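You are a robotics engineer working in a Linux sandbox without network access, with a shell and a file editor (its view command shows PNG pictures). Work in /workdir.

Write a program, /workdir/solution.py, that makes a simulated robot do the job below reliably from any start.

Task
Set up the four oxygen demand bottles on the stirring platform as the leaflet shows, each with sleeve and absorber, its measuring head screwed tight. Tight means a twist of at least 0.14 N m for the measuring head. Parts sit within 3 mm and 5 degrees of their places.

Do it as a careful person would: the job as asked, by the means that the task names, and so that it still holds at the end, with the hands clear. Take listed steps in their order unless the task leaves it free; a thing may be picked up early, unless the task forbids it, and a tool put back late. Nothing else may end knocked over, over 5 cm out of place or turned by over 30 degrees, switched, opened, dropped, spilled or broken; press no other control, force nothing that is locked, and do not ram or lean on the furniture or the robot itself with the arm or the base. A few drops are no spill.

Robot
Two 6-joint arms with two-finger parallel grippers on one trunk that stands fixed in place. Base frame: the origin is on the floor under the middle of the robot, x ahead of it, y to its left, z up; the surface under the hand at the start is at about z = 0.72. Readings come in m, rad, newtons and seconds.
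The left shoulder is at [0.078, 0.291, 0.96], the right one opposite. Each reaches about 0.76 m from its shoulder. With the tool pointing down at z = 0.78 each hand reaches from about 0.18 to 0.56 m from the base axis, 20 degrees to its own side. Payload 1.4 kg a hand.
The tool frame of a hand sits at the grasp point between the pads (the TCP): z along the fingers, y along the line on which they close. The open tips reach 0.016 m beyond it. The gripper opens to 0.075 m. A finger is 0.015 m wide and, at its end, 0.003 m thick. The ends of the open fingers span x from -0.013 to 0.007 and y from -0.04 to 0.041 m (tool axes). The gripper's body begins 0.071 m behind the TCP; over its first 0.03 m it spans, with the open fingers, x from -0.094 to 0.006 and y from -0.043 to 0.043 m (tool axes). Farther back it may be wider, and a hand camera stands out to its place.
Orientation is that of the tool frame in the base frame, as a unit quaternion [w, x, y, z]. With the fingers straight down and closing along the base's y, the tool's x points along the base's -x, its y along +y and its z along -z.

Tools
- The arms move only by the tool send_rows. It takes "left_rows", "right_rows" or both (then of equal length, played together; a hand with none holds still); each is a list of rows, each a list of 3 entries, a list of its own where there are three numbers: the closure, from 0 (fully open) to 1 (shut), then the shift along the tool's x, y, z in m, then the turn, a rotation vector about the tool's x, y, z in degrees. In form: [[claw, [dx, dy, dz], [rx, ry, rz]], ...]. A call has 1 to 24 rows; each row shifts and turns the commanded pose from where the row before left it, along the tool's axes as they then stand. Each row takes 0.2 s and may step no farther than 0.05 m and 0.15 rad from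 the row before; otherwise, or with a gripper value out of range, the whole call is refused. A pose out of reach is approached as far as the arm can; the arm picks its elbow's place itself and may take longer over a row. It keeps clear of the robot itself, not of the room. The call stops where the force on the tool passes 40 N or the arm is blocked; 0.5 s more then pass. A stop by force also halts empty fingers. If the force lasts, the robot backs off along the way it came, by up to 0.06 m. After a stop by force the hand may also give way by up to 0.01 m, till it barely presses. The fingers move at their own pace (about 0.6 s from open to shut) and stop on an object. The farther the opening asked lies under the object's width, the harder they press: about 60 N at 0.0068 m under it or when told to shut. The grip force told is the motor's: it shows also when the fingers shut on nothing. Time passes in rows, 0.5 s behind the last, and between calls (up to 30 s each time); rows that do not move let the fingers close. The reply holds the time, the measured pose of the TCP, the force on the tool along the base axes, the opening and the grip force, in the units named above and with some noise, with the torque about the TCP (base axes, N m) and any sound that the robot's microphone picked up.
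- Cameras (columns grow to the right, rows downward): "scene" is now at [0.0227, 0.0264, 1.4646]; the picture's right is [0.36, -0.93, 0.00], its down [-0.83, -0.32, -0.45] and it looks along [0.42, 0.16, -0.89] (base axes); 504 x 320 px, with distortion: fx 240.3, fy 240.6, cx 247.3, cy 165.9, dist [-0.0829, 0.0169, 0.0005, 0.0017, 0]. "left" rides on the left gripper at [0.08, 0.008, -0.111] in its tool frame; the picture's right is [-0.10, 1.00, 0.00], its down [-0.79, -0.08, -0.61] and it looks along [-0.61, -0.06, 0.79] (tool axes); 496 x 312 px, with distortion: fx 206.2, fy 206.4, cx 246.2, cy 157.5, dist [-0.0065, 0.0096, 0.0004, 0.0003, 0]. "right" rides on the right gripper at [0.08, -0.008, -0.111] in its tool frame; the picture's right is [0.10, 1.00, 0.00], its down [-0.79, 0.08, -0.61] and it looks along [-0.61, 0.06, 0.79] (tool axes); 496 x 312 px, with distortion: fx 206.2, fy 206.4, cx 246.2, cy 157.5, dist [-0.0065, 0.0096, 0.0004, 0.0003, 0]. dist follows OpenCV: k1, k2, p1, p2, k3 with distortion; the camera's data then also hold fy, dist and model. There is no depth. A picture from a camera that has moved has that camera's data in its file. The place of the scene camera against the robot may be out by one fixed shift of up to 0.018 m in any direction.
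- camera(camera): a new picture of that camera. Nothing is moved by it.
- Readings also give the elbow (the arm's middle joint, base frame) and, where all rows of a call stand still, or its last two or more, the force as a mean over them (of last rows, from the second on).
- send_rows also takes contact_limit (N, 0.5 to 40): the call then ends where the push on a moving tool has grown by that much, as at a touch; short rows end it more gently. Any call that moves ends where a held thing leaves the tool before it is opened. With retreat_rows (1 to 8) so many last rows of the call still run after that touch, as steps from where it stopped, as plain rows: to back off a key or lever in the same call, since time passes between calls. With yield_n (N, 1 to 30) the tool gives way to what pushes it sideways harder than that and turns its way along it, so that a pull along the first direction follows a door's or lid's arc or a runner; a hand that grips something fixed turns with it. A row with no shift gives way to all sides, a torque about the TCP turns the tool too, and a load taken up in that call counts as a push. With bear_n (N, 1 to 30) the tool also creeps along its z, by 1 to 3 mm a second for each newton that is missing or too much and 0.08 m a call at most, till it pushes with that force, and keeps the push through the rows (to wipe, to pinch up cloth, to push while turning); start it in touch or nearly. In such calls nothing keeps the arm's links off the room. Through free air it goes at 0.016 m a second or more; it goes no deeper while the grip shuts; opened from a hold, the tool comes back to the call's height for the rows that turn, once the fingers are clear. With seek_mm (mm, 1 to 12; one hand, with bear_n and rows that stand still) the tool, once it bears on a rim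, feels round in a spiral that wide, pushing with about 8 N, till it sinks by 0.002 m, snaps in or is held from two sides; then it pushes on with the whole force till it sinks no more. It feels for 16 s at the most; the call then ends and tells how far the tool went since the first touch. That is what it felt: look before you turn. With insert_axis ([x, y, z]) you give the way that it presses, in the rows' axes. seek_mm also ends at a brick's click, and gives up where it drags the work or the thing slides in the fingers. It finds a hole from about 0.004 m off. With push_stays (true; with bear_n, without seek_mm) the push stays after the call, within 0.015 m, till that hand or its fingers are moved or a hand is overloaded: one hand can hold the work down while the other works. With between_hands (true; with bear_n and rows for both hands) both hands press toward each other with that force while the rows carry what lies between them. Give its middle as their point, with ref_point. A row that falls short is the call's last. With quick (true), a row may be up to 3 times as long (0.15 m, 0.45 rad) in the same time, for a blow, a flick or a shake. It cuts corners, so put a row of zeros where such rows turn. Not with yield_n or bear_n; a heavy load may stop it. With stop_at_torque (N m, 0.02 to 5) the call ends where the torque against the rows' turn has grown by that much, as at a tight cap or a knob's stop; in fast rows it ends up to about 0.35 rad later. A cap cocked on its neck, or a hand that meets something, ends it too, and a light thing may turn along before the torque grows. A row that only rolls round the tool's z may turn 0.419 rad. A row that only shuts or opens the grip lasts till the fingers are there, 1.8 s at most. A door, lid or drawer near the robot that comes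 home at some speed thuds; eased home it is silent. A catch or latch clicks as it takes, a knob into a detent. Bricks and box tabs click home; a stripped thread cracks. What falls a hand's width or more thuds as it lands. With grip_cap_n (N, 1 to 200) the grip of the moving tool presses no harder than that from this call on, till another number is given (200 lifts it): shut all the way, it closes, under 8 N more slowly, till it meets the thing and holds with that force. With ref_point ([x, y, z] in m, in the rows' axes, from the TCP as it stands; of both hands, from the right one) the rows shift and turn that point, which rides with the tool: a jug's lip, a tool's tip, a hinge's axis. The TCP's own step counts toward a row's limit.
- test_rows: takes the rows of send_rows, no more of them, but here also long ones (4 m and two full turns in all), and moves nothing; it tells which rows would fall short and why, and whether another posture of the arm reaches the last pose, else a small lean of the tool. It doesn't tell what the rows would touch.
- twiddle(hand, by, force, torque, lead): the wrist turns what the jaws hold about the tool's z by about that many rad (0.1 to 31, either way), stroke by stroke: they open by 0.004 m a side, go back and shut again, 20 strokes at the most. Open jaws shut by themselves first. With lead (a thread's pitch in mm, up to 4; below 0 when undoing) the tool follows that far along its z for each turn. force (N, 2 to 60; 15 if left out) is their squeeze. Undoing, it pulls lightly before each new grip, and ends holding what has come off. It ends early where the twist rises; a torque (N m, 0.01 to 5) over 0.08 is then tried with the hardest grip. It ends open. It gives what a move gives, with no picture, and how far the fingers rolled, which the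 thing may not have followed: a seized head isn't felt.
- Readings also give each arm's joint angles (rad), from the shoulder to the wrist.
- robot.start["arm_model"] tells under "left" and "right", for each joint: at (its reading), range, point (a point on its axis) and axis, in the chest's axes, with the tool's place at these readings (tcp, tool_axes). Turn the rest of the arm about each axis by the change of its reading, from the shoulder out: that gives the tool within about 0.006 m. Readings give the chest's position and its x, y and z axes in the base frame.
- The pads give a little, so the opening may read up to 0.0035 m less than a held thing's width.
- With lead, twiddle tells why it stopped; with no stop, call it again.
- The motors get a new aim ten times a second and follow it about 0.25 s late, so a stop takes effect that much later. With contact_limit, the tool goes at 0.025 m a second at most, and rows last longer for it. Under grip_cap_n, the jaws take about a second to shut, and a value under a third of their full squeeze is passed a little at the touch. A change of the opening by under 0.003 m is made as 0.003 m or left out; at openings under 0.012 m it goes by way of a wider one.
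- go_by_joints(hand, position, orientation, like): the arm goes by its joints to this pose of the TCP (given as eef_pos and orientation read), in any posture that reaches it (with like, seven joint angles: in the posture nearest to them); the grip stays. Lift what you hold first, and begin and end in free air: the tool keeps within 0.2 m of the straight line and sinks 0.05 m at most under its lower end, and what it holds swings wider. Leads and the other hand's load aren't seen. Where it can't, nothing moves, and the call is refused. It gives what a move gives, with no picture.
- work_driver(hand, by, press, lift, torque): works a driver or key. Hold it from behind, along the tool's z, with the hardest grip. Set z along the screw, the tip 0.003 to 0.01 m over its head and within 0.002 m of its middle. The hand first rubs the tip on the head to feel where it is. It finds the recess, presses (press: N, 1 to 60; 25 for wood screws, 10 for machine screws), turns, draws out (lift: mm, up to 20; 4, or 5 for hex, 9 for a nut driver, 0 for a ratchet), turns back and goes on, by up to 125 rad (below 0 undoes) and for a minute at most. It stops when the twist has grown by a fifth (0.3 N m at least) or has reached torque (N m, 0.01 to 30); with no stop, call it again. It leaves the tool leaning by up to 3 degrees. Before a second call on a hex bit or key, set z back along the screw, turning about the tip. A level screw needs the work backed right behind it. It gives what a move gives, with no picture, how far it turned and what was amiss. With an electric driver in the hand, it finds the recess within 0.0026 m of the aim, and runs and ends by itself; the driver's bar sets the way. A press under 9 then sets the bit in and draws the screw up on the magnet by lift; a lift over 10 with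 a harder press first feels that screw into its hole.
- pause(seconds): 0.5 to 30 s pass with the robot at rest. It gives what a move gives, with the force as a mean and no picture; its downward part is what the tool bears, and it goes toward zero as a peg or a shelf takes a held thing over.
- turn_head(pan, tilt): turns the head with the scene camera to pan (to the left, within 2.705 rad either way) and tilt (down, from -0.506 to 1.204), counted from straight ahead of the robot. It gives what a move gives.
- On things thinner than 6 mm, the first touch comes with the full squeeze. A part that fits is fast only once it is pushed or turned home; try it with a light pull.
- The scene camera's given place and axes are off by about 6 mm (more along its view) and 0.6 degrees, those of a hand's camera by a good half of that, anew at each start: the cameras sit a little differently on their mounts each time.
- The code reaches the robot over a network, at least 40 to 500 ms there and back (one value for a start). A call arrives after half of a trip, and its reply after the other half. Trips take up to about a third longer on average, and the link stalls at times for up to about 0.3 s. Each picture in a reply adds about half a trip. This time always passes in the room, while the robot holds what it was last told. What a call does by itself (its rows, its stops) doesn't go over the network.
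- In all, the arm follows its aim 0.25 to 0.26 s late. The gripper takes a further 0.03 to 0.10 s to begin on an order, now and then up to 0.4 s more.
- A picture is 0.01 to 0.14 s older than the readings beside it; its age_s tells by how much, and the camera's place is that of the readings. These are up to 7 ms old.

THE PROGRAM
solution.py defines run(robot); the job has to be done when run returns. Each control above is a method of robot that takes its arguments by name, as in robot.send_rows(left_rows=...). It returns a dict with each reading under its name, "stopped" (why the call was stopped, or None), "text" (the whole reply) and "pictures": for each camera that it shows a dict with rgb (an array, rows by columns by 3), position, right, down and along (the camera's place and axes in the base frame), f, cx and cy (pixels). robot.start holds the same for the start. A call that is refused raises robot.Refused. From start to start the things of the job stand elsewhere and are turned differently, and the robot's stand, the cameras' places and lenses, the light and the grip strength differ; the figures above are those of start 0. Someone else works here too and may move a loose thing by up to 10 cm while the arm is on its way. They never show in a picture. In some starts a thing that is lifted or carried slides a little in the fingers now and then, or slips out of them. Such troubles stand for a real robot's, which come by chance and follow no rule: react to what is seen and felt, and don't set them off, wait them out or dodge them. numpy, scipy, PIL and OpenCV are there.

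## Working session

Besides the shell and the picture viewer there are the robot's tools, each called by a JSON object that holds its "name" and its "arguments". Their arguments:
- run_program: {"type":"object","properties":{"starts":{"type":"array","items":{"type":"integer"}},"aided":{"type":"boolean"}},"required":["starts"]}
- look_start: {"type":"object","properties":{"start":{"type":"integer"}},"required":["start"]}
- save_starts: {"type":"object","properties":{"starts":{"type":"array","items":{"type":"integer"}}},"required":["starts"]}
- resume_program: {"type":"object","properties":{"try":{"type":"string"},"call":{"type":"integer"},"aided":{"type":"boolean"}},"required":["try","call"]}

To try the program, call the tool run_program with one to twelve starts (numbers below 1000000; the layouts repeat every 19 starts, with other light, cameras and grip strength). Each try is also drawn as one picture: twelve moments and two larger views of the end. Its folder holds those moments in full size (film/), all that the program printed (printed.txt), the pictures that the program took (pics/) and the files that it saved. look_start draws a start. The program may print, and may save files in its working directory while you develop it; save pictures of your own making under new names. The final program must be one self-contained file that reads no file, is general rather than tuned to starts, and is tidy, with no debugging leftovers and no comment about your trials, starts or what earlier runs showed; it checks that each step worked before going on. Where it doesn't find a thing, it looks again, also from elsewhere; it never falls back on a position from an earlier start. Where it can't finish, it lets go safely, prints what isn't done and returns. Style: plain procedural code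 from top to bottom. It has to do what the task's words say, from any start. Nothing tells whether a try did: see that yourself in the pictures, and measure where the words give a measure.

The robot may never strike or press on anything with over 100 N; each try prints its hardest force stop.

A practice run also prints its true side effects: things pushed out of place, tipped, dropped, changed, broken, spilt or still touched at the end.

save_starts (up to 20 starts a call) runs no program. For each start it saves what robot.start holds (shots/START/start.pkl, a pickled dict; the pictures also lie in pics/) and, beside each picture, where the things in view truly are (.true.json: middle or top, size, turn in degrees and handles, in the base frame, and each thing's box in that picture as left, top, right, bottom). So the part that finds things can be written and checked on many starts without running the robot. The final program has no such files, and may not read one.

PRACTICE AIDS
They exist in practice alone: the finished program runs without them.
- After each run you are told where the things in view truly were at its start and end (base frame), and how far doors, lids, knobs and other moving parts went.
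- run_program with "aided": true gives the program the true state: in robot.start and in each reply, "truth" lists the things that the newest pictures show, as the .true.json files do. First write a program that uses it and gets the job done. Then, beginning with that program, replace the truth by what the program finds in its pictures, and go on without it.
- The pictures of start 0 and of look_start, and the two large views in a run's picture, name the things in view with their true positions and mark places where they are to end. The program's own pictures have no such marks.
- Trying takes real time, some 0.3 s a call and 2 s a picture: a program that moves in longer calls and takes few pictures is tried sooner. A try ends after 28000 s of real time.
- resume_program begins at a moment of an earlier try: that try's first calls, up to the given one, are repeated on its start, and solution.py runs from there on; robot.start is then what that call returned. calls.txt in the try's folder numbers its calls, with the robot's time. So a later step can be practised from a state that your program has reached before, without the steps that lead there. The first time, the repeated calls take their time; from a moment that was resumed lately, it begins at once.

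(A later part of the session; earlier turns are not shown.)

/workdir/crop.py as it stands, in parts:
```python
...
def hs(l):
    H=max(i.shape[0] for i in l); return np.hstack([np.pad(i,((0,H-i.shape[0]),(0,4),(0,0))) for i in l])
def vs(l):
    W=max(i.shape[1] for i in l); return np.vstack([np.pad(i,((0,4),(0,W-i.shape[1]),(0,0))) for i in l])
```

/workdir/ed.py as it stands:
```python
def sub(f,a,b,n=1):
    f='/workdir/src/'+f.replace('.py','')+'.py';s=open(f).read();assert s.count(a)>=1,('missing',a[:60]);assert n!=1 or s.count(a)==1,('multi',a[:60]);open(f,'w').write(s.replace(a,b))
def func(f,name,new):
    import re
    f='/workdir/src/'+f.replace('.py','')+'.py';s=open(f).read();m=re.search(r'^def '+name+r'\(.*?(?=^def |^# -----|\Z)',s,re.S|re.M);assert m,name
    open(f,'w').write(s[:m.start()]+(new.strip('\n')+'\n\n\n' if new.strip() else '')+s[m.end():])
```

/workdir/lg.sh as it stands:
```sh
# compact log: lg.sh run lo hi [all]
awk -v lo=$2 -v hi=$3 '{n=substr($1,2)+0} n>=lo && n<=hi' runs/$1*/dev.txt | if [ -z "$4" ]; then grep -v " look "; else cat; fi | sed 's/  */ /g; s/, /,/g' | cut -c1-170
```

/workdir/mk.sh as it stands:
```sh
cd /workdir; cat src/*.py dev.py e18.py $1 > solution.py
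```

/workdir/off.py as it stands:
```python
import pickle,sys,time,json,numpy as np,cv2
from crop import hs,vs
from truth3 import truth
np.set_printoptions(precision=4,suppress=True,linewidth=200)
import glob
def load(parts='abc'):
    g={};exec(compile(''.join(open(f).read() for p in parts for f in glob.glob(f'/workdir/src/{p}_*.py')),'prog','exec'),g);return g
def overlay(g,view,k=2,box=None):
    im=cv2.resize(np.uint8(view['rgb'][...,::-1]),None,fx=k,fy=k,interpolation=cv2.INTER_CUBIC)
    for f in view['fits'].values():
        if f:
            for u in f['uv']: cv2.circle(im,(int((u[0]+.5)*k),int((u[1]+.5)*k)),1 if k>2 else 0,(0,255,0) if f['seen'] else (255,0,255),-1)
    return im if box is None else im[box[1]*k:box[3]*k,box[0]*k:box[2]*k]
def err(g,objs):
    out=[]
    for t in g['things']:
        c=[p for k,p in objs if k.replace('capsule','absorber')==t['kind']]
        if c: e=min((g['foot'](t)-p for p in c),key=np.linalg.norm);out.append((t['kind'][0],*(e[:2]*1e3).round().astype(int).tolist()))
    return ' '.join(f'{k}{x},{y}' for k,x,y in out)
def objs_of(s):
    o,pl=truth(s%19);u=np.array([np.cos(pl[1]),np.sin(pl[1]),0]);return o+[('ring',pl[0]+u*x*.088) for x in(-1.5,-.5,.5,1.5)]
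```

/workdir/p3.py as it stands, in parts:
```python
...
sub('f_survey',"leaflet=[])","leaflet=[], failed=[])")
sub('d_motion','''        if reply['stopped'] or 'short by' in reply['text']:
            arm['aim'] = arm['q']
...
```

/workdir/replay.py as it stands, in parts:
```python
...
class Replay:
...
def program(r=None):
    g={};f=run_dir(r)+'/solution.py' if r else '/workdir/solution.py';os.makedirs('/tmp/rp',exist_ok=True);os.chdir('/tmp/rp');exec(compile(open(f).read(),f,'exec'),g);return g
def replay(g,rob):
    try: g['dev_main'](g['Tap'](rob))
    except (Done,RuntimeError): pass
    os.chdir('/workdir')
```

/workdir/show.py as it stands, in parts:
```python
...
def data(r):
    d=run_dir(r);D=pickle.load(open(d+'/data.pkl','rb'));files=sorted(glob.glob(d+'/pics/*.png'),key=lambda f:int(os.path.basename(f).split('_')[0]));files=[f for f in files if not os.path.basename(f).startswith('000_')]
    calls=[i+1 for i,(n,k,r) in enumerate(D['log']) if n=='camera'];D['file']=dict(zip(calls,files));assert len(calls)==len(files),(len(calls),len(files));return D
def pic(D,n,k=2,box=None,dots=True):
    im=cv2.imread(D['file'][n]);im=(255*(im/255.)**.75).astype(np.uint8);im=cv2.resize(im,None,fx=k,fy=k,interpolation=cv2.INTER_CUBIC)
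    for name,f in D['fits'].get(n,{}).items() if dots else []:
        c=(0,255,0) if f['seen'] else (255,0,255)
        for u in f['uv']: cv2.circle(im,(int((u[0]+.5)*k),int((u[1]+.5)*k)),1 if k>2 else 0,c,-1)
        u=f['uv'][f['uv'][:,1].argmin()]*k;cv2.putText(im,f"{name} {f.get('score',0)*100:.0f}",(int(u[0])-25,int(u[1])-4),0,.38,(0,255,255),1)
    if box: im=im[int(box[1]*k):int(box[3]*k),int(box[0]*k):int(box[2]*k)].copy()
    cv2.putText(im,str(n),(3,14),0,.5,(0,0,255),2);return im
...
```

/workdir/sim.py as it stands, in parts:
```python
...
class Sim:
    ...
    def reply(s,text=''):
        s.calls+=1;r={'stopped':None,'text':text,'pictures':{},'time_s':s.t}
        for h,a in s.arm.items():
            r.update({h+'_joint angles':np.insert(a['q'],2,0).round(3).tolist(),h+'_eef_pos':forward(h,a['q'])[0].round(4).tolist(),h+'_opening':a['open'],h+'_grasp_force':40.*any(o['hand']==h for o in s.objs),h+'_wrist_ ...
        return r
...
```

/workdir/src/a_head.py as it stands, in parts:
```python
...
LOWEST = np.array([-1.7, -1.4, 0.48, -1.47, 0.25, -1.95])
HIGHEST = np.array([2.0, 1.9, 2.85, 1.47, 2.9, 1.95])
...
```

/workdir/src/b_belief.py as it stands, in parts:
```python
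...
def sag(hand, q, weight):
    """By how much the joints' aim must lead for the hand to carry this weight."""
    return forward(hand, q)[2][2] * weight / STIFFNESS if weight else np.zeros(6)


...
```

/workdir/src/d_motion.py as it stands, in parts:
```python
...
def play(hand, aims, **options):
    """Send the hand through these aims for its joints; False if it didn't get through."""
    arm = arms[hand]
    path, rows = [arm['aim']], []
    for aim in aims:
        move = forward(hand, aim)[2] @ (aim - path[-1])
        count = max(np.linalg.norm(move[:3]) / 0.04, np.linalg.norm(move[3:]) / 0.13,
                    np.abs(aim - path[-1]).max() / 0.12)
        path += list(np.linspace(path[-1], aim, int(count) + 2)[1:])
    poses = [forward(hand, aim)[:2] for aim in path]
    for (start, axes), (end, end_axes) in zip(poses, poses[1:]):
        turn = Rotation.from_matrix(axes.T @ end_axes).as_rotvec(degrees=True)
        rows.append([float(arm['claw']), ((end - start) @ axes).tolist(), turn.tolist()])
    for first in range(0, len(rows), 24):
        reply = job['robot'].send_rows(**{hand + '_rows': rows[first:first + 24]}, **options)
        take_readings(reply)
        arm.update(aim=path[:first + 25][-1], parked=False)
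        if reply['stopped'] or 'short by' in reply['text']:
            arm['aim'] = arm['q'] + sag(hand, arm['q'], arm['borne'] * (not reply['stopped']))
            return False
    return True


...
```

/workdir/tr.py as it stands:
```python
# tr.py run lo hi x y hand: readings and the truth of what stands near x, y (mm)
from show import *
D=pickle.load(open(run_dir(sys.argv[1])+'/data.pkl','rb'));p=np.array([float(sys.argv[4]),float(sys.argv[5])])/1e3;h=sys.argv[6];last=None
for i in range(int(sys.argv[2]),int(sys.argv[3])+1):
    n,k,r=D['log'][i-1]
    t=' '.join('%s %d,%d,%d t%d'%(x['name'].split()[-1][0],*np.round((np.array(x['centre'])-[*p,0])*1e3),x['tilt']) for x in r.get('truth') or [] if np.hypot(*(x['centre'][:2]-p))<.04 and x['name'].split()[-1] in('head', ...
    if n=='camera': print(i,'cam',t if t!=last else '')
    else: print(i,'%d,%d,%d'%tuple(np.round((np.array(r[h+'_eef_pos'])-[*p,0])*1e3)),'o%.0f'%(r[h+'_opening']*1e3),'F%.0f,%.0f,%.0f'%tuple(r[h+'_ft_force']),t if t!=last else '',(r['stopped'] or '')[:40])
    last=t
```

```bash
cd /workdir; python3 - <<'E'
import pickle
D=pickle.load(open('runs/028_start1997/data.pkl','rb'))
for i in (717,718,719,720,721,722,1015,1016,1017,1018,1019,1020,1021,1023,1024,1025,1026,1027):
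    r=D['log'][i-1][2]
    if 'left_joint angles' in r: print(i,r['time_s'],r['left_joint angles'],r['left_eef_pos'],[l for l in r['text'].split('\n') if 'reach' in l or 'stop' in l])
E
grep -h "out of reach" runs/02[4-8]*/dev.txt | sed 's/#[0-9]* //' | cut -c1-250 | sort | uniq -c | sort -rn | head
```

```text
717 1182.1 [0.054, 0.712, 0.0, 1.473, -0.028, 0.956, -0.368] [0.6417, 0.1852, 0.9122] []
718 1184.3 [-0.002, 0.949, 0.0, 0.979, 0.564, 0.632, -0.84] [0.6424, 0.1858, 0.909] []
719 1185.5 [0.002, 0.944, 0.0, 0.979, 0.559, 0.627, -0.834] [0.6421, 0.1832, 0.912] []
720 1187.5 [0.0, 0.942, 0.0, 0.977, 0.56, 0.627, -0.834] [0.6426, 0.1844, 0.9135] ["left hand out of reach, approached as far as the arm can: row 1 (row 1: the arm can't take that pose from this posture; short by 0.0 m and 0.052 rad)"]
721 1193.0 [0.328, 0.709, 0.0, 1.541, -0.103, 2.155, 0.44] [0.6387, 0.1834, 0.898] []
722 1195.2 [0.386, 0.916, 0.0, 1.093, 0.461, 2.482, 0.897] [0.6402, 0.1835, 0.8943] []
1015 1699.8 [0.464, 0.988, 0.0, 0.763, 0.799, 2.173, 0.833] [0.6226, 0.0932, 0.9135] []
1016 1701.5 [0.468, 0.99, 0.0, 0.759, 0.798, 2.176, 0.833] [0.6228, 0.0917, 0.914] []
1017 1702.8 [0.473, 0.976, 0.0, 0.803, 0.77, 2.178, 0.834] [0.62, 0.0902, 0.9096] []
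1018 1708.3 [0.241, 0.864, 0.0, 1.033, 0.555, 1.028, -0.581] [0.6166, 0.0957, 0.91] []
1019 1709.5 [0.239, 0.857, 0.0, 1.035, 0.552, 1.021, -0.583] [0.617, 0.0963, 0.9129] []
1020 1711.1 [0.237, 0.857, 0.0, 1.042, 0.545, 1.021, -0.583] [0.6171, 0.0966, 0.9123] ["left hand out of reach, approached as far as the arm can: row 1 (row 1: the arm can't take that pose from this posture; short by 0.0 m and 0.087 rad)"]
1021 1716.5 [0.459, 0.922, 0.0, 0.995, 0.644, 2.149, 0.82] [0.611, 0.0991, 0.8841] []
1023 1718.7 [0.461, 0.929, 0.0, 0.977, 0.644, 2.155, 0.827] [0.614, 0.0976, 0.8857] []
1024 1720.1 [0.469, 0.895, 0.0, 1.082, 0.539, 2.175, 0.813] [0.6121, 0.0962, 0.8803] []
1025 1725.5 [0.23, 0.888, 0.0, 1.089, 0.497, 1.037, -0.607] [0.6174, 0.1044, 0.8822] []
1026 1727.1 [0.229, 0.864, 0.0, 1.127, 0.464, 1.03, -0.606] [0.6163, 0.1042, 0.8854] []
1027 1728.2 [0.229, 0.869, 0.0, 1.107, 0.518, 1.028, -0.607] [0.61, 0.1058, 0.8842] []
      3 >> ["left hand out of reach, approached as far as the arm can: row 1 (row 1: the arm can't take that pose from this posture; short by 0.0 m and 0.07 rad)"]
      2 >> ["left hand out of reach, approached as far as the arm can: row 1 (row 1: the arm would meet the robot's body; short by 0.025 m and 0.017 rad)"]
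      2 >> ["left hand out of reach, approached as far as the arm can: row 1 (row 1: the arm would meet the robot's body; short by 0.024 m and 0.017 rad)"]
      2 >> ["left hand out of reach, approached as far as the arm can: row 1 (row 1: the arm can't take that pose from this posture; short by 0.0 m and 0.087 rad)"]
      2 >> ["left hand out of reach, approached as far as the arm can: row 1 (row 1: the arm can't take that pose from this posture; short by 0.0 m and 0.052 rad)"]
      1 >> ["left hand out of reach, approached as far as the arm can: row 17 (row 17: the arm would meet the robot's body; short by 0.017 m and 0.087 rad)"]
      1 >> ["left hand out of reach, approached as far as the arm can: row 17 (row 17: the arm would meet the robot's body; short by 0.011 m and 0.052 rad)"]
      1 >> ["left hand out of reach, approached as far as the arm can: row 16 (row 16: the arm would meet the robot's body; short by 0.018 m and 0.087 rad)"]
      1 >> ["left hand out of reach, approached as far as the arm can: row 16 (row 16: the arm would meet the robot's body; short by 0.012 m and 0.07 rad)"]
      1 >> ["left hand out of reach, approached as far as the arm can: row 16 (row 16: the arm would meet the robot's body; short by 0.008 m and 0.035 rad)"]
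```

```bash
cd /workdir; cat replay.py t26.py
```

```text
import os;os.environ['OMP_NUM_THREADS']=os.environ['OPENBLAS_NUM_THREADS']='1'
from show import *
class Done(BaseException): pass
class Replay:
    class Refused(Exception): pass
    def __init__(s,r,until=10**9,hook=None): s.D=data(r);s.start=s.D['start'];s.n=0;s.until=min(until,len(s.D['log']));s.hook=hook
    def __getattr__(s,name):
        def call(**kw):
            if s.n>=s.until: raise Done()
            n,k,r=s.D['log'][s.n];s.n+=1
            if n!=name: print('diverged',s.n,n,name);raise Done()
            if n=='camera': r=dict(r,pictures={c:dict(p,rgb=cv2.imread(s.D['file'][s.n])[...,::-1].copy()) for c,p in r['pictures'].items()})
            return r
        return call
def program(r=None):
    g={};f=run_dir(r)+'/solution.py' if r else '/workdir/solution.py';os.makedirs('/tmp/rp',exist_ok=True);os.chdir('/tmp/rp');exec(compile(open(f).read(),f,'exec'),g);return g
def replay(g,rob):
    try: g['dev_main'](g['Tap'](rob))
    except (Done,RuntimeError): pass
    os.chdir('/workdir')
from replay import *
r=sys.argv[1];lo,hi=int(sys.argv[2]),int(sys.argv[3]);g=program(r);rob=Replay(r,hi);D=np.degrees
inner=g['play']
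def play(hand,aims,**k):
    a=g['arms'][hand];q0,a0,p0=a['q'].copy(),a['aim'].copy(),g['hand_frame'](hand)[0];res=inner(hand,aims,**k)
    if rob.n>=lo: print(rob.n,hand[0],sys._getframe(1).f_code.co_name[:3],'daim',D(a['aim']-a0).round(2),'dq',D(a['q']-q0).round(2),'lead',D(g['spare_lead'](hand)).round(2),'dP',((g['hand_frame'](hand)[0]-p0)*1e3).round(1))
    return res
g['play']=play;replay(g,rob)
```

```bash
cd /workdir; cp runs/028_start1997/solution.py /tmp/s1997.py; python3 t26.py 028_start1997 1008 1028 2>&1 | sed 's/  */ /g' | cut -c1-170
```

```text
recover b15 181; 1008 l set daim [ 0. 3.35 -7.57 3.42 0. 0. ] dq [-0.01 -3.19 4.78 -3.08 0.01 -0.12] lead [ -1.3 22.62 -48.07 23.78 -0.72 -1.44] dP [-1.5 0.9 7.3]
1009 l set daim [ 0. 5.91 -11.39 5.9 0. 0. ] dq [ 0.05 -4.22 9.99 -5.19 -0.03 -0.04] lead [ -1.35 32.75 -69.45 34.86 -0.68 -1.41] dP [-10.5 4.5 -11. ]
1010 l set daim [ 0. 9.3 -19.37 10.07 0. 0.4 ] dq [-0.01 -8.96 17.24 -9.73 0.01 0.45] lead [ -1.34 51.01 -106.06 54.66 -0.7 -1.45] dP [-21.6 10.5 -5.6]
1011 l fol daim [ 0. -31.73 80.17 -44.94 0.19 -0.25] dq [ -0.14 15.98 -19.11 6.22 -0.39 -0.29] lead [-1.2 3.3 -6.78 3.49 -0.11 -1.4 ] dP [ 34.9 -16.9 -44.9]
1012 l set daim [ 0.32 1.28 -4.29 1.72 0.38 0. ] dq [ 0.2 1.03 -3.9 1.89 0.52 -0.17] lead [-1.08 3.55 -7.17 3.33 -0.25 -1.23] dP [ 5.4 -3.2 10.6]
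1013 l set daim [ 0. 0.46 -1.17 0.21 0. 0.32] dq [-0.08 0.77 -1.52 0.38 0.11 0.06] lead [-1.01 3.23 -6.82 3.17 -0.36 -0.98] dP [ 3.3 -0.5 1. ]
1015 l set daim [ 0.45 0. -0.16 -0.44 -0.25 0.51] dq [ 0.23 0.02 -0.18 -0.14 -0.02 0.35] lead [-0.78 3.21 -6.8 2.86 -0.59 -0.81] dP [ 0.3 -3.3 1.1]
1016 l set daim [0. 0. 0. 0. 0. 0.] dq [ 0.17 0.11 -0.22 -0.04 0.19 -0. ] lead [-0.95 3.1 -6.58 2.9 -0.78 -0.81] dP [ 0.2 -1.7 0.5]
1017 l fol daim [ 0.17 1.48 6.94 2.61 -2.07 -0.17] dq [ 0.28 -0.82 2.52 -1.6 0.12 0.06] lead [-1.06 2.52 -3.93 2.96 -0.69 -0.87] dP [-2.8 -1.8 -4.3]
1018 l fol daim [-13.1 -4.85 10.88 -8.79 -62.33 -81.26] dq [-13.25 -6.41 13.17 -12.34 -65.91 -81.07] lead [-0.91 4.11 -6.28 5.96 -1.39 -1.26] dP [ 0.4 2. -0.9]
1019 l fol daim [-0.05 -2.82 -1.75 -4.11 -1.24 -0.08] dq [-0.16 -0.32 0.15 -0.17 -0.38 -0.12] lead [-0.8 4.46 -6.34 6.72 -0.24 -1.19] dP [0.5 0.5 2.8]
1020 l set daim [ 0.76 -4.55 6.71 -7.11 0.21 1.2 ] dq [-0.04 -0.09 0.37 -0.39 -0.03 0.01] lead [0. 0. 0. 0. 0. 0.] dP [ 0.1 0.3 -0.7]
1021 l fol daim [ 12.43 9.1 -17.11 15.77 65.71 80.43] dq [12.66 3.71 -2.73 5.64 64.66 80.38] lead [ -0.23 5.4 -14.38 10.13 1.06 0.05] dP [-10.3 3.8 -25.6]
1023 l set daim [0. 0. 0. 0. 0. 0.] dq [ 0.08 0.48 -0.97 0.03 0.35 0.4 ] lead [ -0.31 4.92 -13.41 10.1 0.71 -0.34] dP [ 3.1 -1.7 1.4]
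1024 l fol daim [ 0.08 -0.39 13.77 -4.6 -2.16 -0.03] dq [ 0.54 -1.97 5.97 -6.05 1.12 -0.79] lead [-0.76 3.68 -7.4 7.15 -0.36 0.61] dP [-1.7 -2.2 -5.9]
1025 l fol daim [-13.13 -1.29 -1.57 0.35 -61.45 -81.35] dq [-13.7 -0.44 0.44 -2.35 -65.21 -81.36] lead [-0.19 2.82 -9.44 9.68 -0.8 0.39] dP [8.1 5.5 0. ]
1026 l fol daim [-0.01 -2.87 -1.82 -4.2 -1.34 0.33] dq [-0.06 -1.3 2.18 -1.92 -0.39 0.05] lead [ -0.14 4.1 -11.62 11.96 0.23 0.7 ] dP [-0.9 -0.3 3. ]
1027 l set daim [0. 0. 0. 0. 0. 0.] dq [-0.04 0.24 -1.14 3.12 -0.11 -0.05] lead [ -0.1 3.86 -10.48 8.84 0.34 0.76] dP [-6.7 1.7 -0.7]
1028 l fol daim [13.18 3.93 -9.16 7.57 65.97 81.21] dq [13.49 2.94 -6.26 7.02 65.78 82.1 ] lead [ -0.4 4.85 -13.37 9.39 0.53 -0.13] dP [-2.4 -4.3 2.9]
```

```bash
cd /workdir; cat > t32.py <<'E'
from replay import *
r=sys.argv[1];g=program(r);R=[tuple(map(int,a.split('-'))) for a in sys.argv[2:]];rob=Replay(r,R[-1][1]);D=np.degrees
inner=g['play']
def play(hand,aims,**k):
    a=g['arms'][hand];res=inner(hand,aims,**k)
    if any(lo<=rob.n<=hi for lo,hi in R):
        f=g['forward'];print(rob.n,hand[0],sys._getframe(1).f_code.co_name[:5],'q',D(a['q']).round().astype(int),'lead',D(g['spare_lead'](hand)).round(1),'mm',((f(hand,a['aim'])[0]-f(hand,a['q'])[0])*1e3).round().astype(int),'minelbow',round(D(np.array(aims)[:,2].min())),'' if res else 'SHORT')
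    return res
g['play']=play;replay(g,rob)
E
python3 t32.py 028_start1997 705-724 996-1008 2>&1 | sed 's/  */ /g' | cut -c1-170; python3 -c "
import pickle
D=pickle.load(open('runs/028_start1997/data.pkl','rb'));print([j['range'] for j in D['start']['arm_model']['left']['joints']] if 'joints' in D['start']['arm_model']['left'] else D['start']['arm_model']['left'].keys())"
```

```text
recover b15 181; 707 r follo q [-79 -5 97 79 90 -4] lead [-0.1 -1.3 1.4 -0.3 0.5 0.8] mm [-2 5 -1] minelbow 71 
708 l set_c q [11 39 67 23 89 2] lead [ 0. -0.9 -0.2 0.2 -0.2 -0.1] mm [ 0 -1 9] minelbow 67 
709 l follo q [ 22 53 46 43 142 52] lead [0.2 0.2 0.4 0.1 0.4 0.2] mm [-2 0 -4] minelbow 46 
711 l settl q [ 22 53 46 43 142 52] lead [ 0.3 0.4 -0. -0.1 0.5 -0.2] mm [ 0 -1 -3] minelbow 46 
712 l follo q [ 22 54 56 33 142 52] lead [ 0.1 0. 1. -1. 0.5 -0.3] mm [-1 0 -4] minelbow 49 
713 l settl q [ 22 54 56 32 142 52] lead [ 0.1 0.1 0.9 -0.8 0.6 -0.4] mm [-1 0 -4] minelbow 57 
715 l set_c q [ 22 54 56 32 143 52] lead [ 0.1 0.1 0.4 -0.2 0.2 -0.2] mm [-1 0 -3] minelbow 57 
716 l follo q [ 22 54 56 32 142 52] lead [ 0.1 -0.2 0.3 -0.3 0.4 -0.1] mm [-22 0 -49] minelbow 58 
718 l follo q [ 0 54 56 32 36 -48] lead [ 0. 0.8 -0.1 1. -0.5 0.2] mm [-25 6 -56] minelbow 58 
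719 l follo q [ 0 54 56 32 36 -48] lead [ 0.1 1. -0.1 1.5 1.4 0.3] mm [ -4 2 -14] minelbow 56 
720 l set_c q [ 0 54 56 32 36 -48] lead [0. 0. 0. 0. 0. 0.] mm [0 0 0] minelbow 56 SHORT
722 l follo q [ 22 53 63 26 142 51] lead [-0. 1.4 -5.5 4.8 0.1 0.2] mm [ 5 -2 12] minelbow 57 
723 l settl q [ 22 53 59 30 142 51] lead [-0.1 2. -6.6 5.7 -0. 0.4] mm [ 4 0 11] minelbow 52 
724 l settl q [ 22 53 57 32 142 52] lead [-0.1 1.8 -6.2 4.7 -0.2 -0.3] mm [ 5 -1 12] minelbow 51 
996 l follo q [ 28 40 70 23 128 35] lead [-1. 0.2 -3.5 1.2 -0.9 -1.1] mm [11 4 18] minelbow 67 
1000 r follo q [-78 -5 97 79 91 -4] lead [-0.1 -1. 0.9 -0.1 0.4 0.8] mm [-1 4 0] minelbow 48 
1001 l set_c q [ 28 40 70 23 128 35] lead [-1. 0.3 -3.5 1.2 -1. -1.1] mm [11 4 17] minelbow 67 
1002 l follo q [ 27 55 38 55 124 48] lead [ -1.2 5.6 -11.4 5.6 -0.7 -0.7] mm [11 6 3] minelbow 27 
1004 l settl q [ 27 56 34 56 124 48] lead [ -1.3 7.8 -16.6 8. -0.7 -1.2] mm [12 7 7] minelbow 18 
1005 l settl q [ 26 56 34 56 124 48] lead [ -1.3 10. -22.2 11. -0.7 -1.4] mm [11 8 12] minelbow 12 
1006 l settl q [ 27 56 34 56 124 48] lead [ -1.4 12.5 -27.6 13.7 -0.7 -1.6] mm [11 9 12] minelbow 6 
1007 l settl q [ 26 55 36 55 124 47] lead [ -1.3 16.1 -35.7 17.3 -0.7 -1.6] mm [12 8 17] minelbow 1 
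1008 l settl q [ 26 52 41 52 124 47] lead [ -1.3 22.6 -48.1 23.8 -0.7 -1.4] mm [11 8 12] minelbow -7 
dict_keys(['at', 'range', 'point', 'axis', 'slides', 'tcp', 'tool_axes'])
```

```bash
cd /workdir; python3 - <<'E'
from ed import *
sub('d_motion',"""    for aim in aims:
        move =""","""    for aim in np.clip(aims, LOWEST - 0.05, HIGHEST + 0.05):
        move =""")
sub('d_motion',"""        if reply['stopped'] or 'short by' in reply['text']:
            arm['aim'] = arm['q'] + sag(hand, arm['q'], arm['borne'] * (not reply['stopped']))
            return False""","""        if reply['stopped']:
            arm['aim'] = arm['q'].copy()
            return False""")
E
for x in "2001 1060 1082" "2004 985 1002" "1999 1025 1042" "2002 765 778" "2004 1515 1529"; do set -- $x; echo == $1; sh lg.sh 028_start$1 $2 $3 all | cut -c1-120 | tail -6; done
```

```text
== 2001
#1069 look right ok R1 R2 r3 H4! H5! h6 b17 b18 b19 B20!
#1073 close_in True right b17 [0.6,0.3,0.8]
#1078 look left ok h4 H6 s14 b19 b20 a29
#1079 look left ok h4 H6 s14 b19 b20 a29
#1079 close_in False left h6 [-7.0,0.1,33.1]
== 2004
#987 look right ok h2 h3 s6 b10 b11 a17
#991 look right ok r0 r1 h2 h3 s7 b9 b10 b11 b12 r13
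#991 close_in True right b11 [-0.1,0.6,0.5]
#996 look left ok h2 h3 h4 h5 s7 A17! a18
#999 look left ok h3 B10!
#1000 close_in False left h2 [-0.6,1.1,27.2]
== 1999
#1025 look right ok h4 h5 h6 s11 b14 a18
#1029 look right ok r0 r1! r2 R3! H4! h5! h6 b12 b13 b14 b15
#1033 close_in True right b13 [-0.0,-0.2,-1.0]
#1038 look left ok r1 h4 H6 h7 S11! b12 B13! b14 a18
#1039 look left ok r1 h4 H6 h7 S11! b12 B13! b14 a18
#1039 close_in False left h6 [-10.3,-2.5,25.0]
== 2002
#765 look right ok h4 s9 B13 a16
#776 close_in False right h4 [-0.8,-1.0,36.8]
== 2004
#1516 look right ok h2 h3 h4 h5 b12
#1526 look right ok h4 H5 b12
#1527 close_in False right h5 [1.5,-0.6,38.6]
```

```bash
cd /workdir; python3 - <<'E'
from show import *
ims=[pic(data(r),n,1.2) for r,n in(('028_start2001',1078),('028_start2004',999),('028_start1999',1038),('028_start2004',1526))]
cv2.imwrite('v/x.png',vs([hs(ims[:2]),hs(ims[2:])]))
E
for r in 2001 2004 1999 2002; do grep -h "tightening" runs/028_start$r/dev.txt | sed 's/  */ /g'| tr '\n' ' '; echo; done
```

```text
#665 tightening ('right', array([ 70., 74., 50., -78., 74.])) #859 tightening ('left', array([ 20., -25., -49., 5., 82.])) #1049 tightening ('left', array([ 25., -26., -50., -2., 82.])) #1111 tightening ('left', array([ 25., -26., -50., -2., 82.])) #1171 tightening ('left', array([ 25., -26., -50., -2., 82.])) 
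#765 tightening ('right', array([ 75., 71., 47., -71., 78.])) #984 tightening ('left', array([ 45., -23., -47., 1., 82.])) #1028 tightening ('left', array([ 45., -23., -47., 1., 82.])) #1094 tightening ('left', array([ 45., -23., -47., 1., 82.])) #1297 tightening ('right', array([45., 42., 18., -6., 82.])) #1501 tightening ('right', array([40., 51., 27., -4., 82.])) #1569 tightening ('right', array([40., 51., 27., -4., 82.])) 
#674 tightening ('right', array([ 40., 93., 69., -63., 78.])) #857 tightening ('left', array([ 5., 6., -18., -1., 78.])) #1022 tightening ('left', array([ 15., -27., -51., -1., 78.])) #1080 tightening ('right', array([20., 47., 23., -3., 78.])) #1256 tightening ('left', array([ 35., -82., -106., 70., 78.])) 
#742 tightening ('right', array([ 75., 79., 55., -48., 82.])) #806 tightening ('right', array([ 75., 71., 47., -72., 74.])) #895 tightening ('right', array([ 75., 71., 47., -72., 74.])) #1084 tightening ('left', array([ 10., 12., -12., 3., 82.])) 
```

View /workdir/v/x.png

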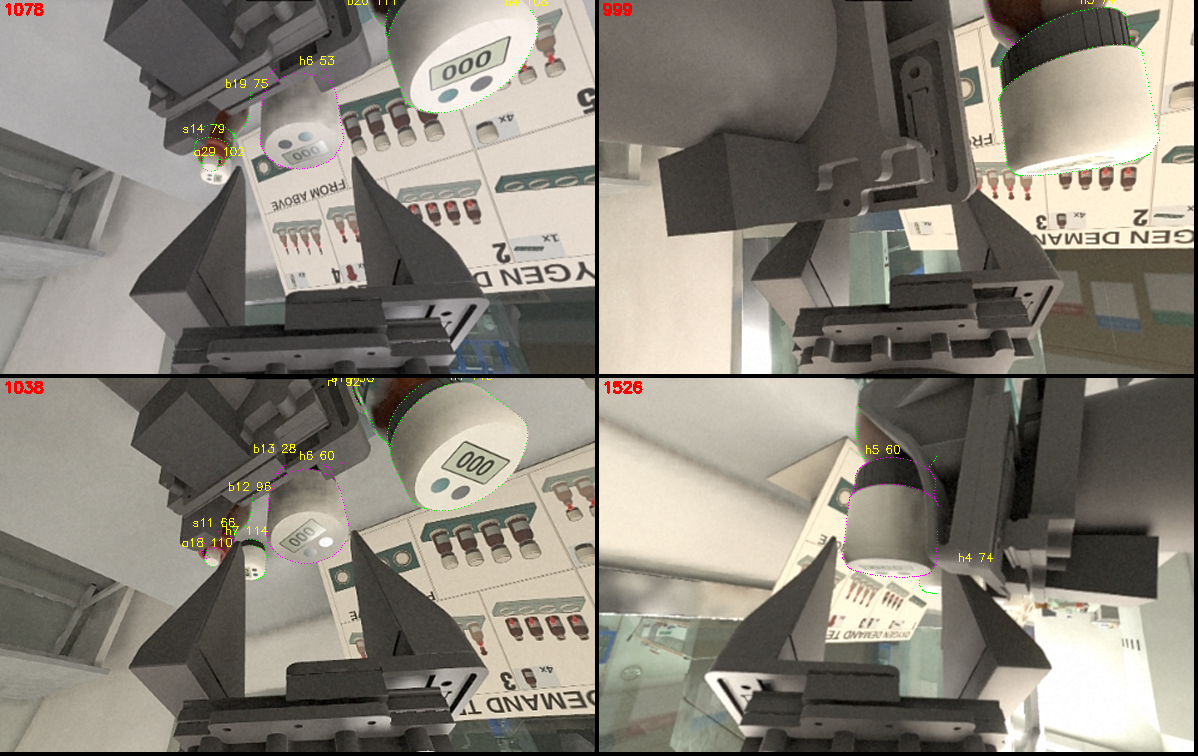

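```bash
cd /workdir; python3 t32.py 028_start2002 762-776 2>&1 | sed 's/  */ /g' | cut -c1-170;  python3 tr.py 028_start2002 764 776 477 296 right; sh lg.sh 028_start2002 806 900 | grep -v regrip | cut -c1-100
```

```text
recover s11 338; recover h6 578; 762 r settl q [50 70 41 -7 63 -4] lead [-0.1 2.1 -3.1 1.6 -0.2 -0.2] mm [ 2 2 -7] minelbow 37 
763 r settl q [50 70 40 -7 62 -4] lead [-0.1 1.8 -2.4 1.1 -0.5 -0.2] mm [ 1 2 -6] minelbow 37 
764 r settl q [50 70 40 -7 63 -4] lead [ 0.1 0.5 -1.5 1.2 -0.1 -0.2] mm [-1 1 1] minelbow 38 
766 r settl q [50 70 41 -6 63 -4] lead [ 0.1 -0.2 -1.7 0.9 -0.1 -0.2] mm [ 1 2 13] minelbow 39 
767 r settl q [50 69 41 -7 62 -5] lead [-0. 0.1 -2.1 0.7 -0. -0.1] mm [ 2 2 13] minelbow 39 
768 r settl q [50 69 41 -7 62 -4] lead [ 0.1 0.7 -2.1 0.8 0.3 0.1] mm [1 3 5] minelbow 39 
769 r settl q [50 69 41 -7 63 -4] lead [ 0. 0.9 -2.3 1.1 -0. 0.1] mm [1 2 3] minelbow 38 
770 r settl q [50 69 41 -7 63 -4] lead [ 0.1 1. -2.4 1.6 0.1 0.1] mm [0 2 1] minelbow 38 
771 r settl q [50 69 41 -7 63 -4] lead [ 0.1 1.2 -2.5 1.6 -0. 0. ] mm [ 0 2 -1] minelbow 38 
772 r settl q [50 69 40 -6 63 -4] lead [ 0.1 1.5 -2.1 1. 0.1 -0.1] mm [ 1 2 -5] minelbow 38 
773 r settl q [50 69 40 -6 63 -4] lead [ 0.1 1.7 -1.5 0.6 0.1 -0.1] mm [ 0 2 -12] minelbow 38 
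774 r settl q [50 70 41 -7 63 -4] lead [ 0.1 1.5 -1.6 0.6 0.1 -0.1] mm [ 0 2 -8] minelbow 39 
775 r settl q [50 70 41 -7 63 -4] lead [ 0.1 0.6 -1.9 0.6 0.1 -0.1] mm [1 3 6] minelbow 39 
776 r follo q [50 67 37 -1 63 -5] lead [ 0.1 0.4 -2.7 1.7 0.1 -0. ] mm [ 0 2 10] minelbow 34 
764 -10,10,927 o64 F3,4,-0 b 1,1,810 t0 h 1,1,886 t0 
765 cam 
766 -12,8,923 o64 F7,8,-1  
767 -10,7,928 o64 F1,2,-2  
768 -10,9,932 o64 F-7,-8,0  
769 -10,9,932 o64 F4,5,-1  
770 -10,9,931 o64 F-2,-1,0  
771 -10,9,932 o64 F-6,-7,1  
772 -10,9,934 o64 F-3,-4,1  
773 -9,9,933 o64 F1,0,2  
774 -11,8,922 o64 F-4,-4,0  
775 -11,8,924 o64 F-2,-3,0  
776 -12,7,964 o64 F-6,-8,-2  
#806 tightening ('right',array([ 75.,71.,47.,-72.,74.]))
#821 close_in True left b13 [0.9,-0.2,-0.8]
#836 close_in True right h4 [0.5,0.4,-1.1]
#838 turn r 68 68.6 T 0.25 -0.21 Fz 0.2
#839 turn r 64 64.9 T 0.09 -0.03 Fz 0.4
#840 turn r 61 62.1 T 0.29 -0.26 Fz 0.1
#841 turn r 58 58.2 T 0.29 -0.21 Fz -0.2
#842 turn r 54 56.3 T 0.66 -0.53 Fz -0.1
#843 turn r 51 53.1 T 0.58 -0.44 Fz 0.7
#844 turn r 47 49.0 T 0.41 -0.31 Fz -0.2
#858 turn r 68 69.8 T 0.64 -0.52 Fz -0.2
#859 turn r 64 67.3 T 1.07 -0.92 Fz -0.5
#867 strokes ('left',array([ 15.,56.,-64.]))
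#874 close_in True left h4 [-0.3,0.3,0.1]
#878 turn l -64 -62.1 T 0.19 -0.02 Fz 9.4
#891 turn l -64 -62.7 T 0.07 0.03 Fz 7.8
#895 tightening ('right',array([ 75.,71.,47.,-72.,74.]))
```

```bash
cd /workdir; sh lg.sh 028_start2001 1 60 all | cut -c1-150 | head -50; sh lg.sh 028_start2001 515 560 all | cut -c1-120 | head -20
```

```text
#6 look scene ok 
#6 new r0 [0.51 0.255 0.748]
#6 new r1 [0.515 0.165 0.748]
#6 new r2 [0.52 0.075 0.748]
#6 new r3 [ 0.525 -0.01 0.748]
#6 new h4 [ 0.43 -0.24 0.72]
#6 new h5 [ 0.51 -0.145 0.72 ]
#6 new h6 [ 0.49 -0.345 0.72 ]
#6 new h7 [ 0.27 -0.36 0.72]
#6 new h8 [0.25 0.4 0.72]
#6 new h9 [0.25 0.4 0.72]
#6 new h10 [0.25 0.425 0.72 ]
#6 new h11 [ 0.2 -0.21 0.72]
#6 new h12 [0.585 0.8 0.72 ]
#6 new s13 [0.415 0.18 0.72 ]
#6 new s14 [0.315 0.035 0.72 ]
#6 new s15 [0.42 0.24 0.72]
#6 new s16 [0.475 0.47 0.72 ]
#6 new b17 [0.34 0.43 0.72]
#6 new b18 [0.735 0.395 0.72 ]
#6 new b19 [0.595 0.42 0.72 ]
#6 new b20 [0.68 0.485 0.72 ]
#6 look scene ok r0 r1 r2 r3 h4 h5 h6 h12 s13 s14 s15 s16 b17 b18 b19 b20
#8 look left ok r0 r1 H12 s15 s16 b17 b18 b19 b20
#10 look left ok r0 r1 r2 r3 h4 h5 h6 s13 s14 s15 s16 b17 b18 b19 b20
#12 look left ok r0 r1 r2 r3 h4 h5 h6 s13 s15 b18 b19 b20
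#14 look left ok r0 r1 r2 r3 h4 h5 h6 s13 s14 s15 b18 b19 b20
#17 look right ok r0 r1 r2 r3 h4 h5 h6 s13! s14 s15 b18 b19 b20
#19 look right ok r0 r1 r2 r3 h4 h5 h6 s13 s14 b17 b18 b19 b20
#21 look right ok r0 r1 r2 r3 h4 h5 H12 s13 s14 s15 s16 b17 b19
#23 look right ok r0 r1 r2 R3 h5 H12 s13 s14 s15 s16 b17 b18 b19
#24 new h21 [ 0.28 -0.36 0.72]
#24 new h22 [ 0.215 -0.21 0.72 ]
#24 new h23 [0.785 0.43 0.72 ]
#24 new h24 [0.595 0.79 0.72 ]
#24 new h25 [ 0.21 -0.245 0.72 ]
#24 new h26 [0.625 0.35 0.72 ]
#24 new h27 [0.82 0.425 0.72 ]
#24 new h28 [0.535 0.795 0.72 ]
#24 new a29 [ 0.4 -0.065 0.727]
#24 new a30 [ 0.3975 -0.0225 0.727 ]
#24 new a31 [0.3975 0.065 0.727 ]
#24 new a32 [0.4 0.02 0.727]
#24 CARRY b19 [0.5959 0.4039 0.7199] r3 left [ 35. 11. -33.] 0.0
#27 look left ok b18 b19 b20
#31 look left ok b18 b19 b20
#39 close_in True left b19 [-0.5,0.0,-0.2]
#41 take True b19 open 0.0556 36.1
#54 look left ok r2 r3 h4 h5 h6 b19*
#55 look right ok r0 r1 r2 r3 h5 s13 s14 s15 s16 b17 b18 b19* H28 a29 a30 a31 a32
#518 look right ok r0 r1 r2 s13 s14 s15 s16 b17 b18 b19 b20 H28 a29 a30 a31 A32!
#519 look left ok h4 h5 h6 s14 s16 b17 b19 a29 a30
#519 seated True a29 [-0.2,0.2,0.0] [0. 0.] TRUE 0.843 0
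#519 CARRY h28 [0.5531 0.8051 0.72 ] b18 left [60. 46. -6.] 3.1
#525 look left UNTRUSTED H28
#526 look left UNTRUSTED H28
#526 close_in False left h28 [-2.4,2.2,55.7]
#526 take False h28 open 0.0748 0.0
#526 RECOVER h28
#528 look scene ok r0 r1 r2 r3 h4 h5 h6 s13 s14 s15 s16 b17 b18 b19 b20 H28 a29 a30 a31 a32
#528 new h33 [ 0.28 -0.36 0.72]
#528 new h34 [0.27 0.27 0.72]
#528 new h35 [0.595 0.785 0.72 ]
#528 CARRY h5 [ 0.5147 -0.142 0.7199] b18 left [ 45. -44. -6.] 0.4
#532 look left ok h4 h5 h6
#537 look left ok h4 h5 h6
#538 close_in True left h5 [0.0,-0.7,0.8]
#540 take True h5 open 0.051 36.4
#552 look left ok h5* s13 s15 s16 b17 b18 b20 a30 a31 A32!
#553 look right ok h5* s13 s15 b18 b20 a31 a32 h35
```

```bash
cd /workdir; K=1.2 C=2 python3 show.py 028_start2001 6 17 19 8; python3 - <<'E'
import pickle,numpy as np
D=pickle.load(open('/workdir/runs/028_start2001/data.pkl','rb'))
for k,p,s in D['state']['job']['scores']:
    if k=='head': print(p.round(3)[:2],np.round(s,2))
print({tuple(x['centre']) for n,k,r in D['log'][:30] for x in r.get('truth') or [] if 'head' in x['name']})
E
```

```text
[ 0.425 -0.235] [0.99]
[ 0.505 -0.14 ] [1.]
[ 0.49  -0.345] [0.98]
[ 0.27 -0.36] [0.45]
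[0.24  0.455] [0.41]
[0.255 0.385] [0.31]
[0.255 0.42 ] [0.33]
[ 0.2  -0.21] [0.35]
[0.53 0.81] [0.62]
[ 0.285 -0.36 ] [0.44]
[ 0.215 -0.215] [0.35]
[0.785 0.43 ] [0.4]
[0.6 0.8] [0.45 0.43 0.44 0.54]
[ 0.22  -0.245] [0.46]
[0.62 0.35] [0.28 0.45 0.26 0.45 0.38 0.35 0.6 ]
[0.815 0.425] [0.51 0.34 0.39 0.52]
[0.54  0.805] [0.59 0.63]
[ 0.28 -0.36] [0.45]
[0.27  0.285] [0.28]
[0.585 0.8  ] [0.64]
{(0.423, -0.244, 0.747), (0.505, -0.152, 0.747), (0.667, -0.196, 0.747)}
```

View /workdir/v/x.png

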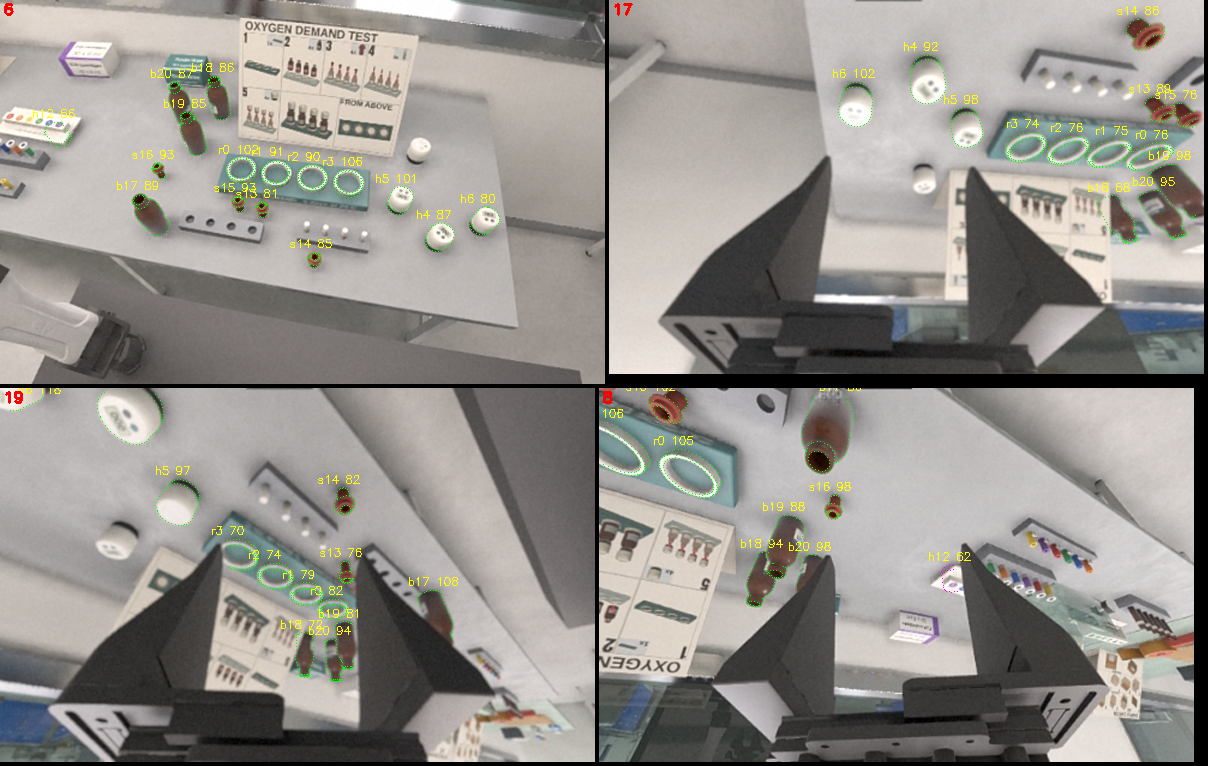

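```bash
cd /workdir; python3 - <<'E'
import pickle,numpy as np,glob,collections
S=collections.defaultdict(list)
for d in sorted(glob.glob('runs/02[68]*')):
    D=pickle.load(open(d+'/data.pkl','rb'));J=D['state']['job']
    T={(x['name'],tuple(x['centre']),x['yaw'],tuple(x['size'])) for n,k,r in D['log'] for x in r.get('truth') or [] if 'oxygen demand leaflet' in x['name']}
    b=np.array(J['leaflet'][0]) if J['leaflet'] else None
    if b is not None:
        a=np.array([np.cos(b[2]),np.sin(b[2])]);w=np.array([a[1],-a[0]])
        print(d[5:],'box',b[:2].round(3),round(np.degrees(b[2])),[(round(float((np.array(t[1][:2])-b[:2])@a),3),round(float((np.array(t[1][:2])-b[:2])@w),3),t[2],t[3]) for t in T][:1])
    else: print(d,'no leaflet')
    truth=[x for n,k,r in D['log'] for x in r.get('truth') or []]
    fin={k:[D['state']['belief']['mean'][t['at'][:2]] for t in pickle.loads(D['marks'][min(D['marks'])])['things']] for k in[0]}
    for k,p,s in J['scores']:
        if k=='ring': continue
        real=any(k in x['name'] and 'holder' not in x['name'] and x['tilt']<20 and np.hypot(*(x['centre'][:2]-p[:2]))<.035 for x in truth)
        S[k,real].append((round(float(np.median(s or [0])),2),len(s)))
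for k,v in sorted(S.items()): print(k,sorted(v)[:12] if k[1] else sorted(v)[-12:],len(v))
E
```

```text
026_start3 box [0.868 0.094] 89 []
026_start5 box [0.783 0.151] 89 []
026_start8 box [0.719 0.083] 96 []
028_start1995 box [0.808 0.153] 86 [(-0.003, -0.012, -94.0, (0.42, 0.193, 0.265))]
028_start1996 box [0.77  0.255] 93 []
028_start1997 box [0.859 0.047] 92 []
028_start1999 box [0.732 0.092] 87 []
028_start2001 box [0.764 0.016] 93 []
028_start2002 box [0.752 0.188] 90 [(-0.009, -0.024, -89.0, (0.42, 0.193, 0.265))]
028_start2004 box [0.874 0.163] 90 [(-0.003, -0.028, -90.0, (0.42, 0.193, 0.265))]
028_start2005 box [0.711 0.054] 90 []
028_start2006 box [0.864 0.071] 93 []
028_start2007 box [0.736 0.162] 94 []
('absorber', True) [(0.95, 2), (0.96, 4), (0.96, 8), (0.96, 8), (0.97, 5), (0.98, 5), (0.98, 8), (0.99, 5), (0.99, 8), (0.99, 8), (1.0, 5), (1.0, 7)] 52
('bottle', False) [(0.94, 1)] 1
('bottle', True) [(0.78, 1), (0.81, 1), (0.82, 1), (0.82, 1), (0.82, 1), (0.83, 1), (0.83, 1), (0.84, 1), (0.84, 1), (0.85, 1), (0.85, 1), (0.86, 1)] 51
('head', False) [(0.45, 1), (0.45, 1), (0.45, 4), (0.46, 1), (0.61, 2), (0.62, 1), (0.64, 1), (0.93, 1), (0.95, 1), (0.96, 1), (0.98, 1), (0.98, 1)] 22
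('head', True) [(0.88, 1), (0.9, 1), (0.91, 1), (0.92, 1), (0.92, 1), (0.92, 1), (0.93, 1), (0.94, 1), (0.94, 1), (0.94, 1), (0.96, 1), (0.96, 1)] 48
('sleeve', False) [(0.5, 2), (0.51, 1), (0.6, 1), (0.83, 1)] 4
('sleeve', True) [(0.33, 4), (0.33, 4), (0.34, 3), (0.35, 3), (0.35, 3), (0.35, 3), (0.36, 4), (0.37, 4), (0.37, 4), (0.38, 3), (0.39, 3), (0.39, 4)] 87
```

```bash
cd /workdir; cat off.py | head -30; cat > t33.py <<'E'
from replay import *
ims=[]
for r in sys.argv[1:]:
    g=program();D=data(r);n=min(D['marks']);S=pickle.loads(D['marks'][n]);g['belief'].update(S['belief']);g['arms'].update(S['arms']);g['things'][:]=S['things'];g['job'].update(S['job'])
    p=D['log'][5][2]['pictures']['scene'];v=g['new_view']('scene',dict(p,rgb=cv2.imread(D['file'][6])[...,::-1].copy()))
    im=cv2.imread(D['file'][6]);os.chdir('/workdir');new=g['find_leaflet'](v)
    for b,c in((S['job']['leaflet'],(0,0,255)),(new,(0,255,0))):
        if not b: continue
        b=b[0];a=g['heading'](b[2]);w=g['heading'](b[2]-np.pi/2);P=[np.r_[b[:2],.72]+a*s*.21-w*.1+(g['UP']+.3*w)*z for s,z in((-1,.265),(-1,0),(1,0),(1,.265))]
        cv2.polylines(im,[np.int32(g['pixels'](v,np.array(P))*16)],True,c,1,cv2.LINE_AA,4)
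    T=[x['centre'] for n,k,q in D['log'] for x in q.get('truth') or [] if 'oxygen demand leaflet' in x['name']][:1]
    print(r,np.round(new[0][:3],3) if new else None,T)
    ims.append(im[:190,130:430])
cv2.imwrite('/workdir/v/x.png',vs([hs(ims[i:i+4]) for i in range(0,len(ims),4)]))
E
sh mk.sh; python3 t33.py $(ls runs | grep "^02[68]" | head -12)
```

```text
import pickle,sys,time,json,numpy as np,cv2
from crop import hs,vs
from truth3 import truth
np.set_printoptions(precision=4,suppress=True,linewidth=200)
import glob
def load(parts='abc'):
    g={};exec(compile(''.join(open(f).read() for p in parts for f in glob.glob(f'/workdir/src/{p}_*.py')),'prog','exec'),g);return g
def overlay(g,view,k=2,box=None):
    im=cv2.resize(np.uint8(view['rgb'][...,::-1]),None,fx=k,fy=k,interpolation=cv2.INTER_CUBIC)
    for f in view['fits'].values():
        if f:
            for u in f['uv']: cv2.circle(im,(int((u[0]+.5)*k),int((u[1]+.5)*k)),1 if k>2 else 0,(0,255,0) if f['seen'] else (255,0,255),-1)
    return im if box is None else im[box[1]*k:box[3]*k,box[0]*k:box[2]*k]
def err(g,objs):
    out=[]
    for t in g['things']:
        c=[p for k,p in objs if k.replace('capsule','absorber')==t['kind']]
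        if c: e=min((g['foot'](t)-p for p in c),key=np.linalg.norm);out.append((t['kind'][0],*(e[:2]*1e3).round().astype(int).tolist()))
    return ' '.join(f'{k}{x},{y}' for k,x,y in out)
def objs_of(s):
    o,pl=truth(s%19);u=np.array([np.cos(pl[1]),np.sin(pl[1]),0]);return o+[('ring',pl[0]+u*x*.088) for x in(-1.5,-.5,.5,1.5)]
026_start3 [0.838 0.086 1.556] []
026_start5 [0.784 0.157 1.558] []
026_start8 [0.71  0.086 1.685] []
028_start1995 [0.825 0.164 1.496] [[0.796, 0.151, 0.853]]
028_start1996 [0.763 0.252 1.626] []
028_start1997 [0.858 0.057 1.607] []
028_start1999 [0.725 0.085 1.531] []
028_start2001 [0.777 0.012 1.621] []
028_start2002 [0.743 0.185 1.565] [[0.728, 0.179, 0.853]]
028_start2004 [0.874 0.163 1.567] [[0.846, 0.16, 0.853]]
028_start2005 [0.684 0.044 1.595] []
028_start2006 [0.931 0.113 1.249] []
```

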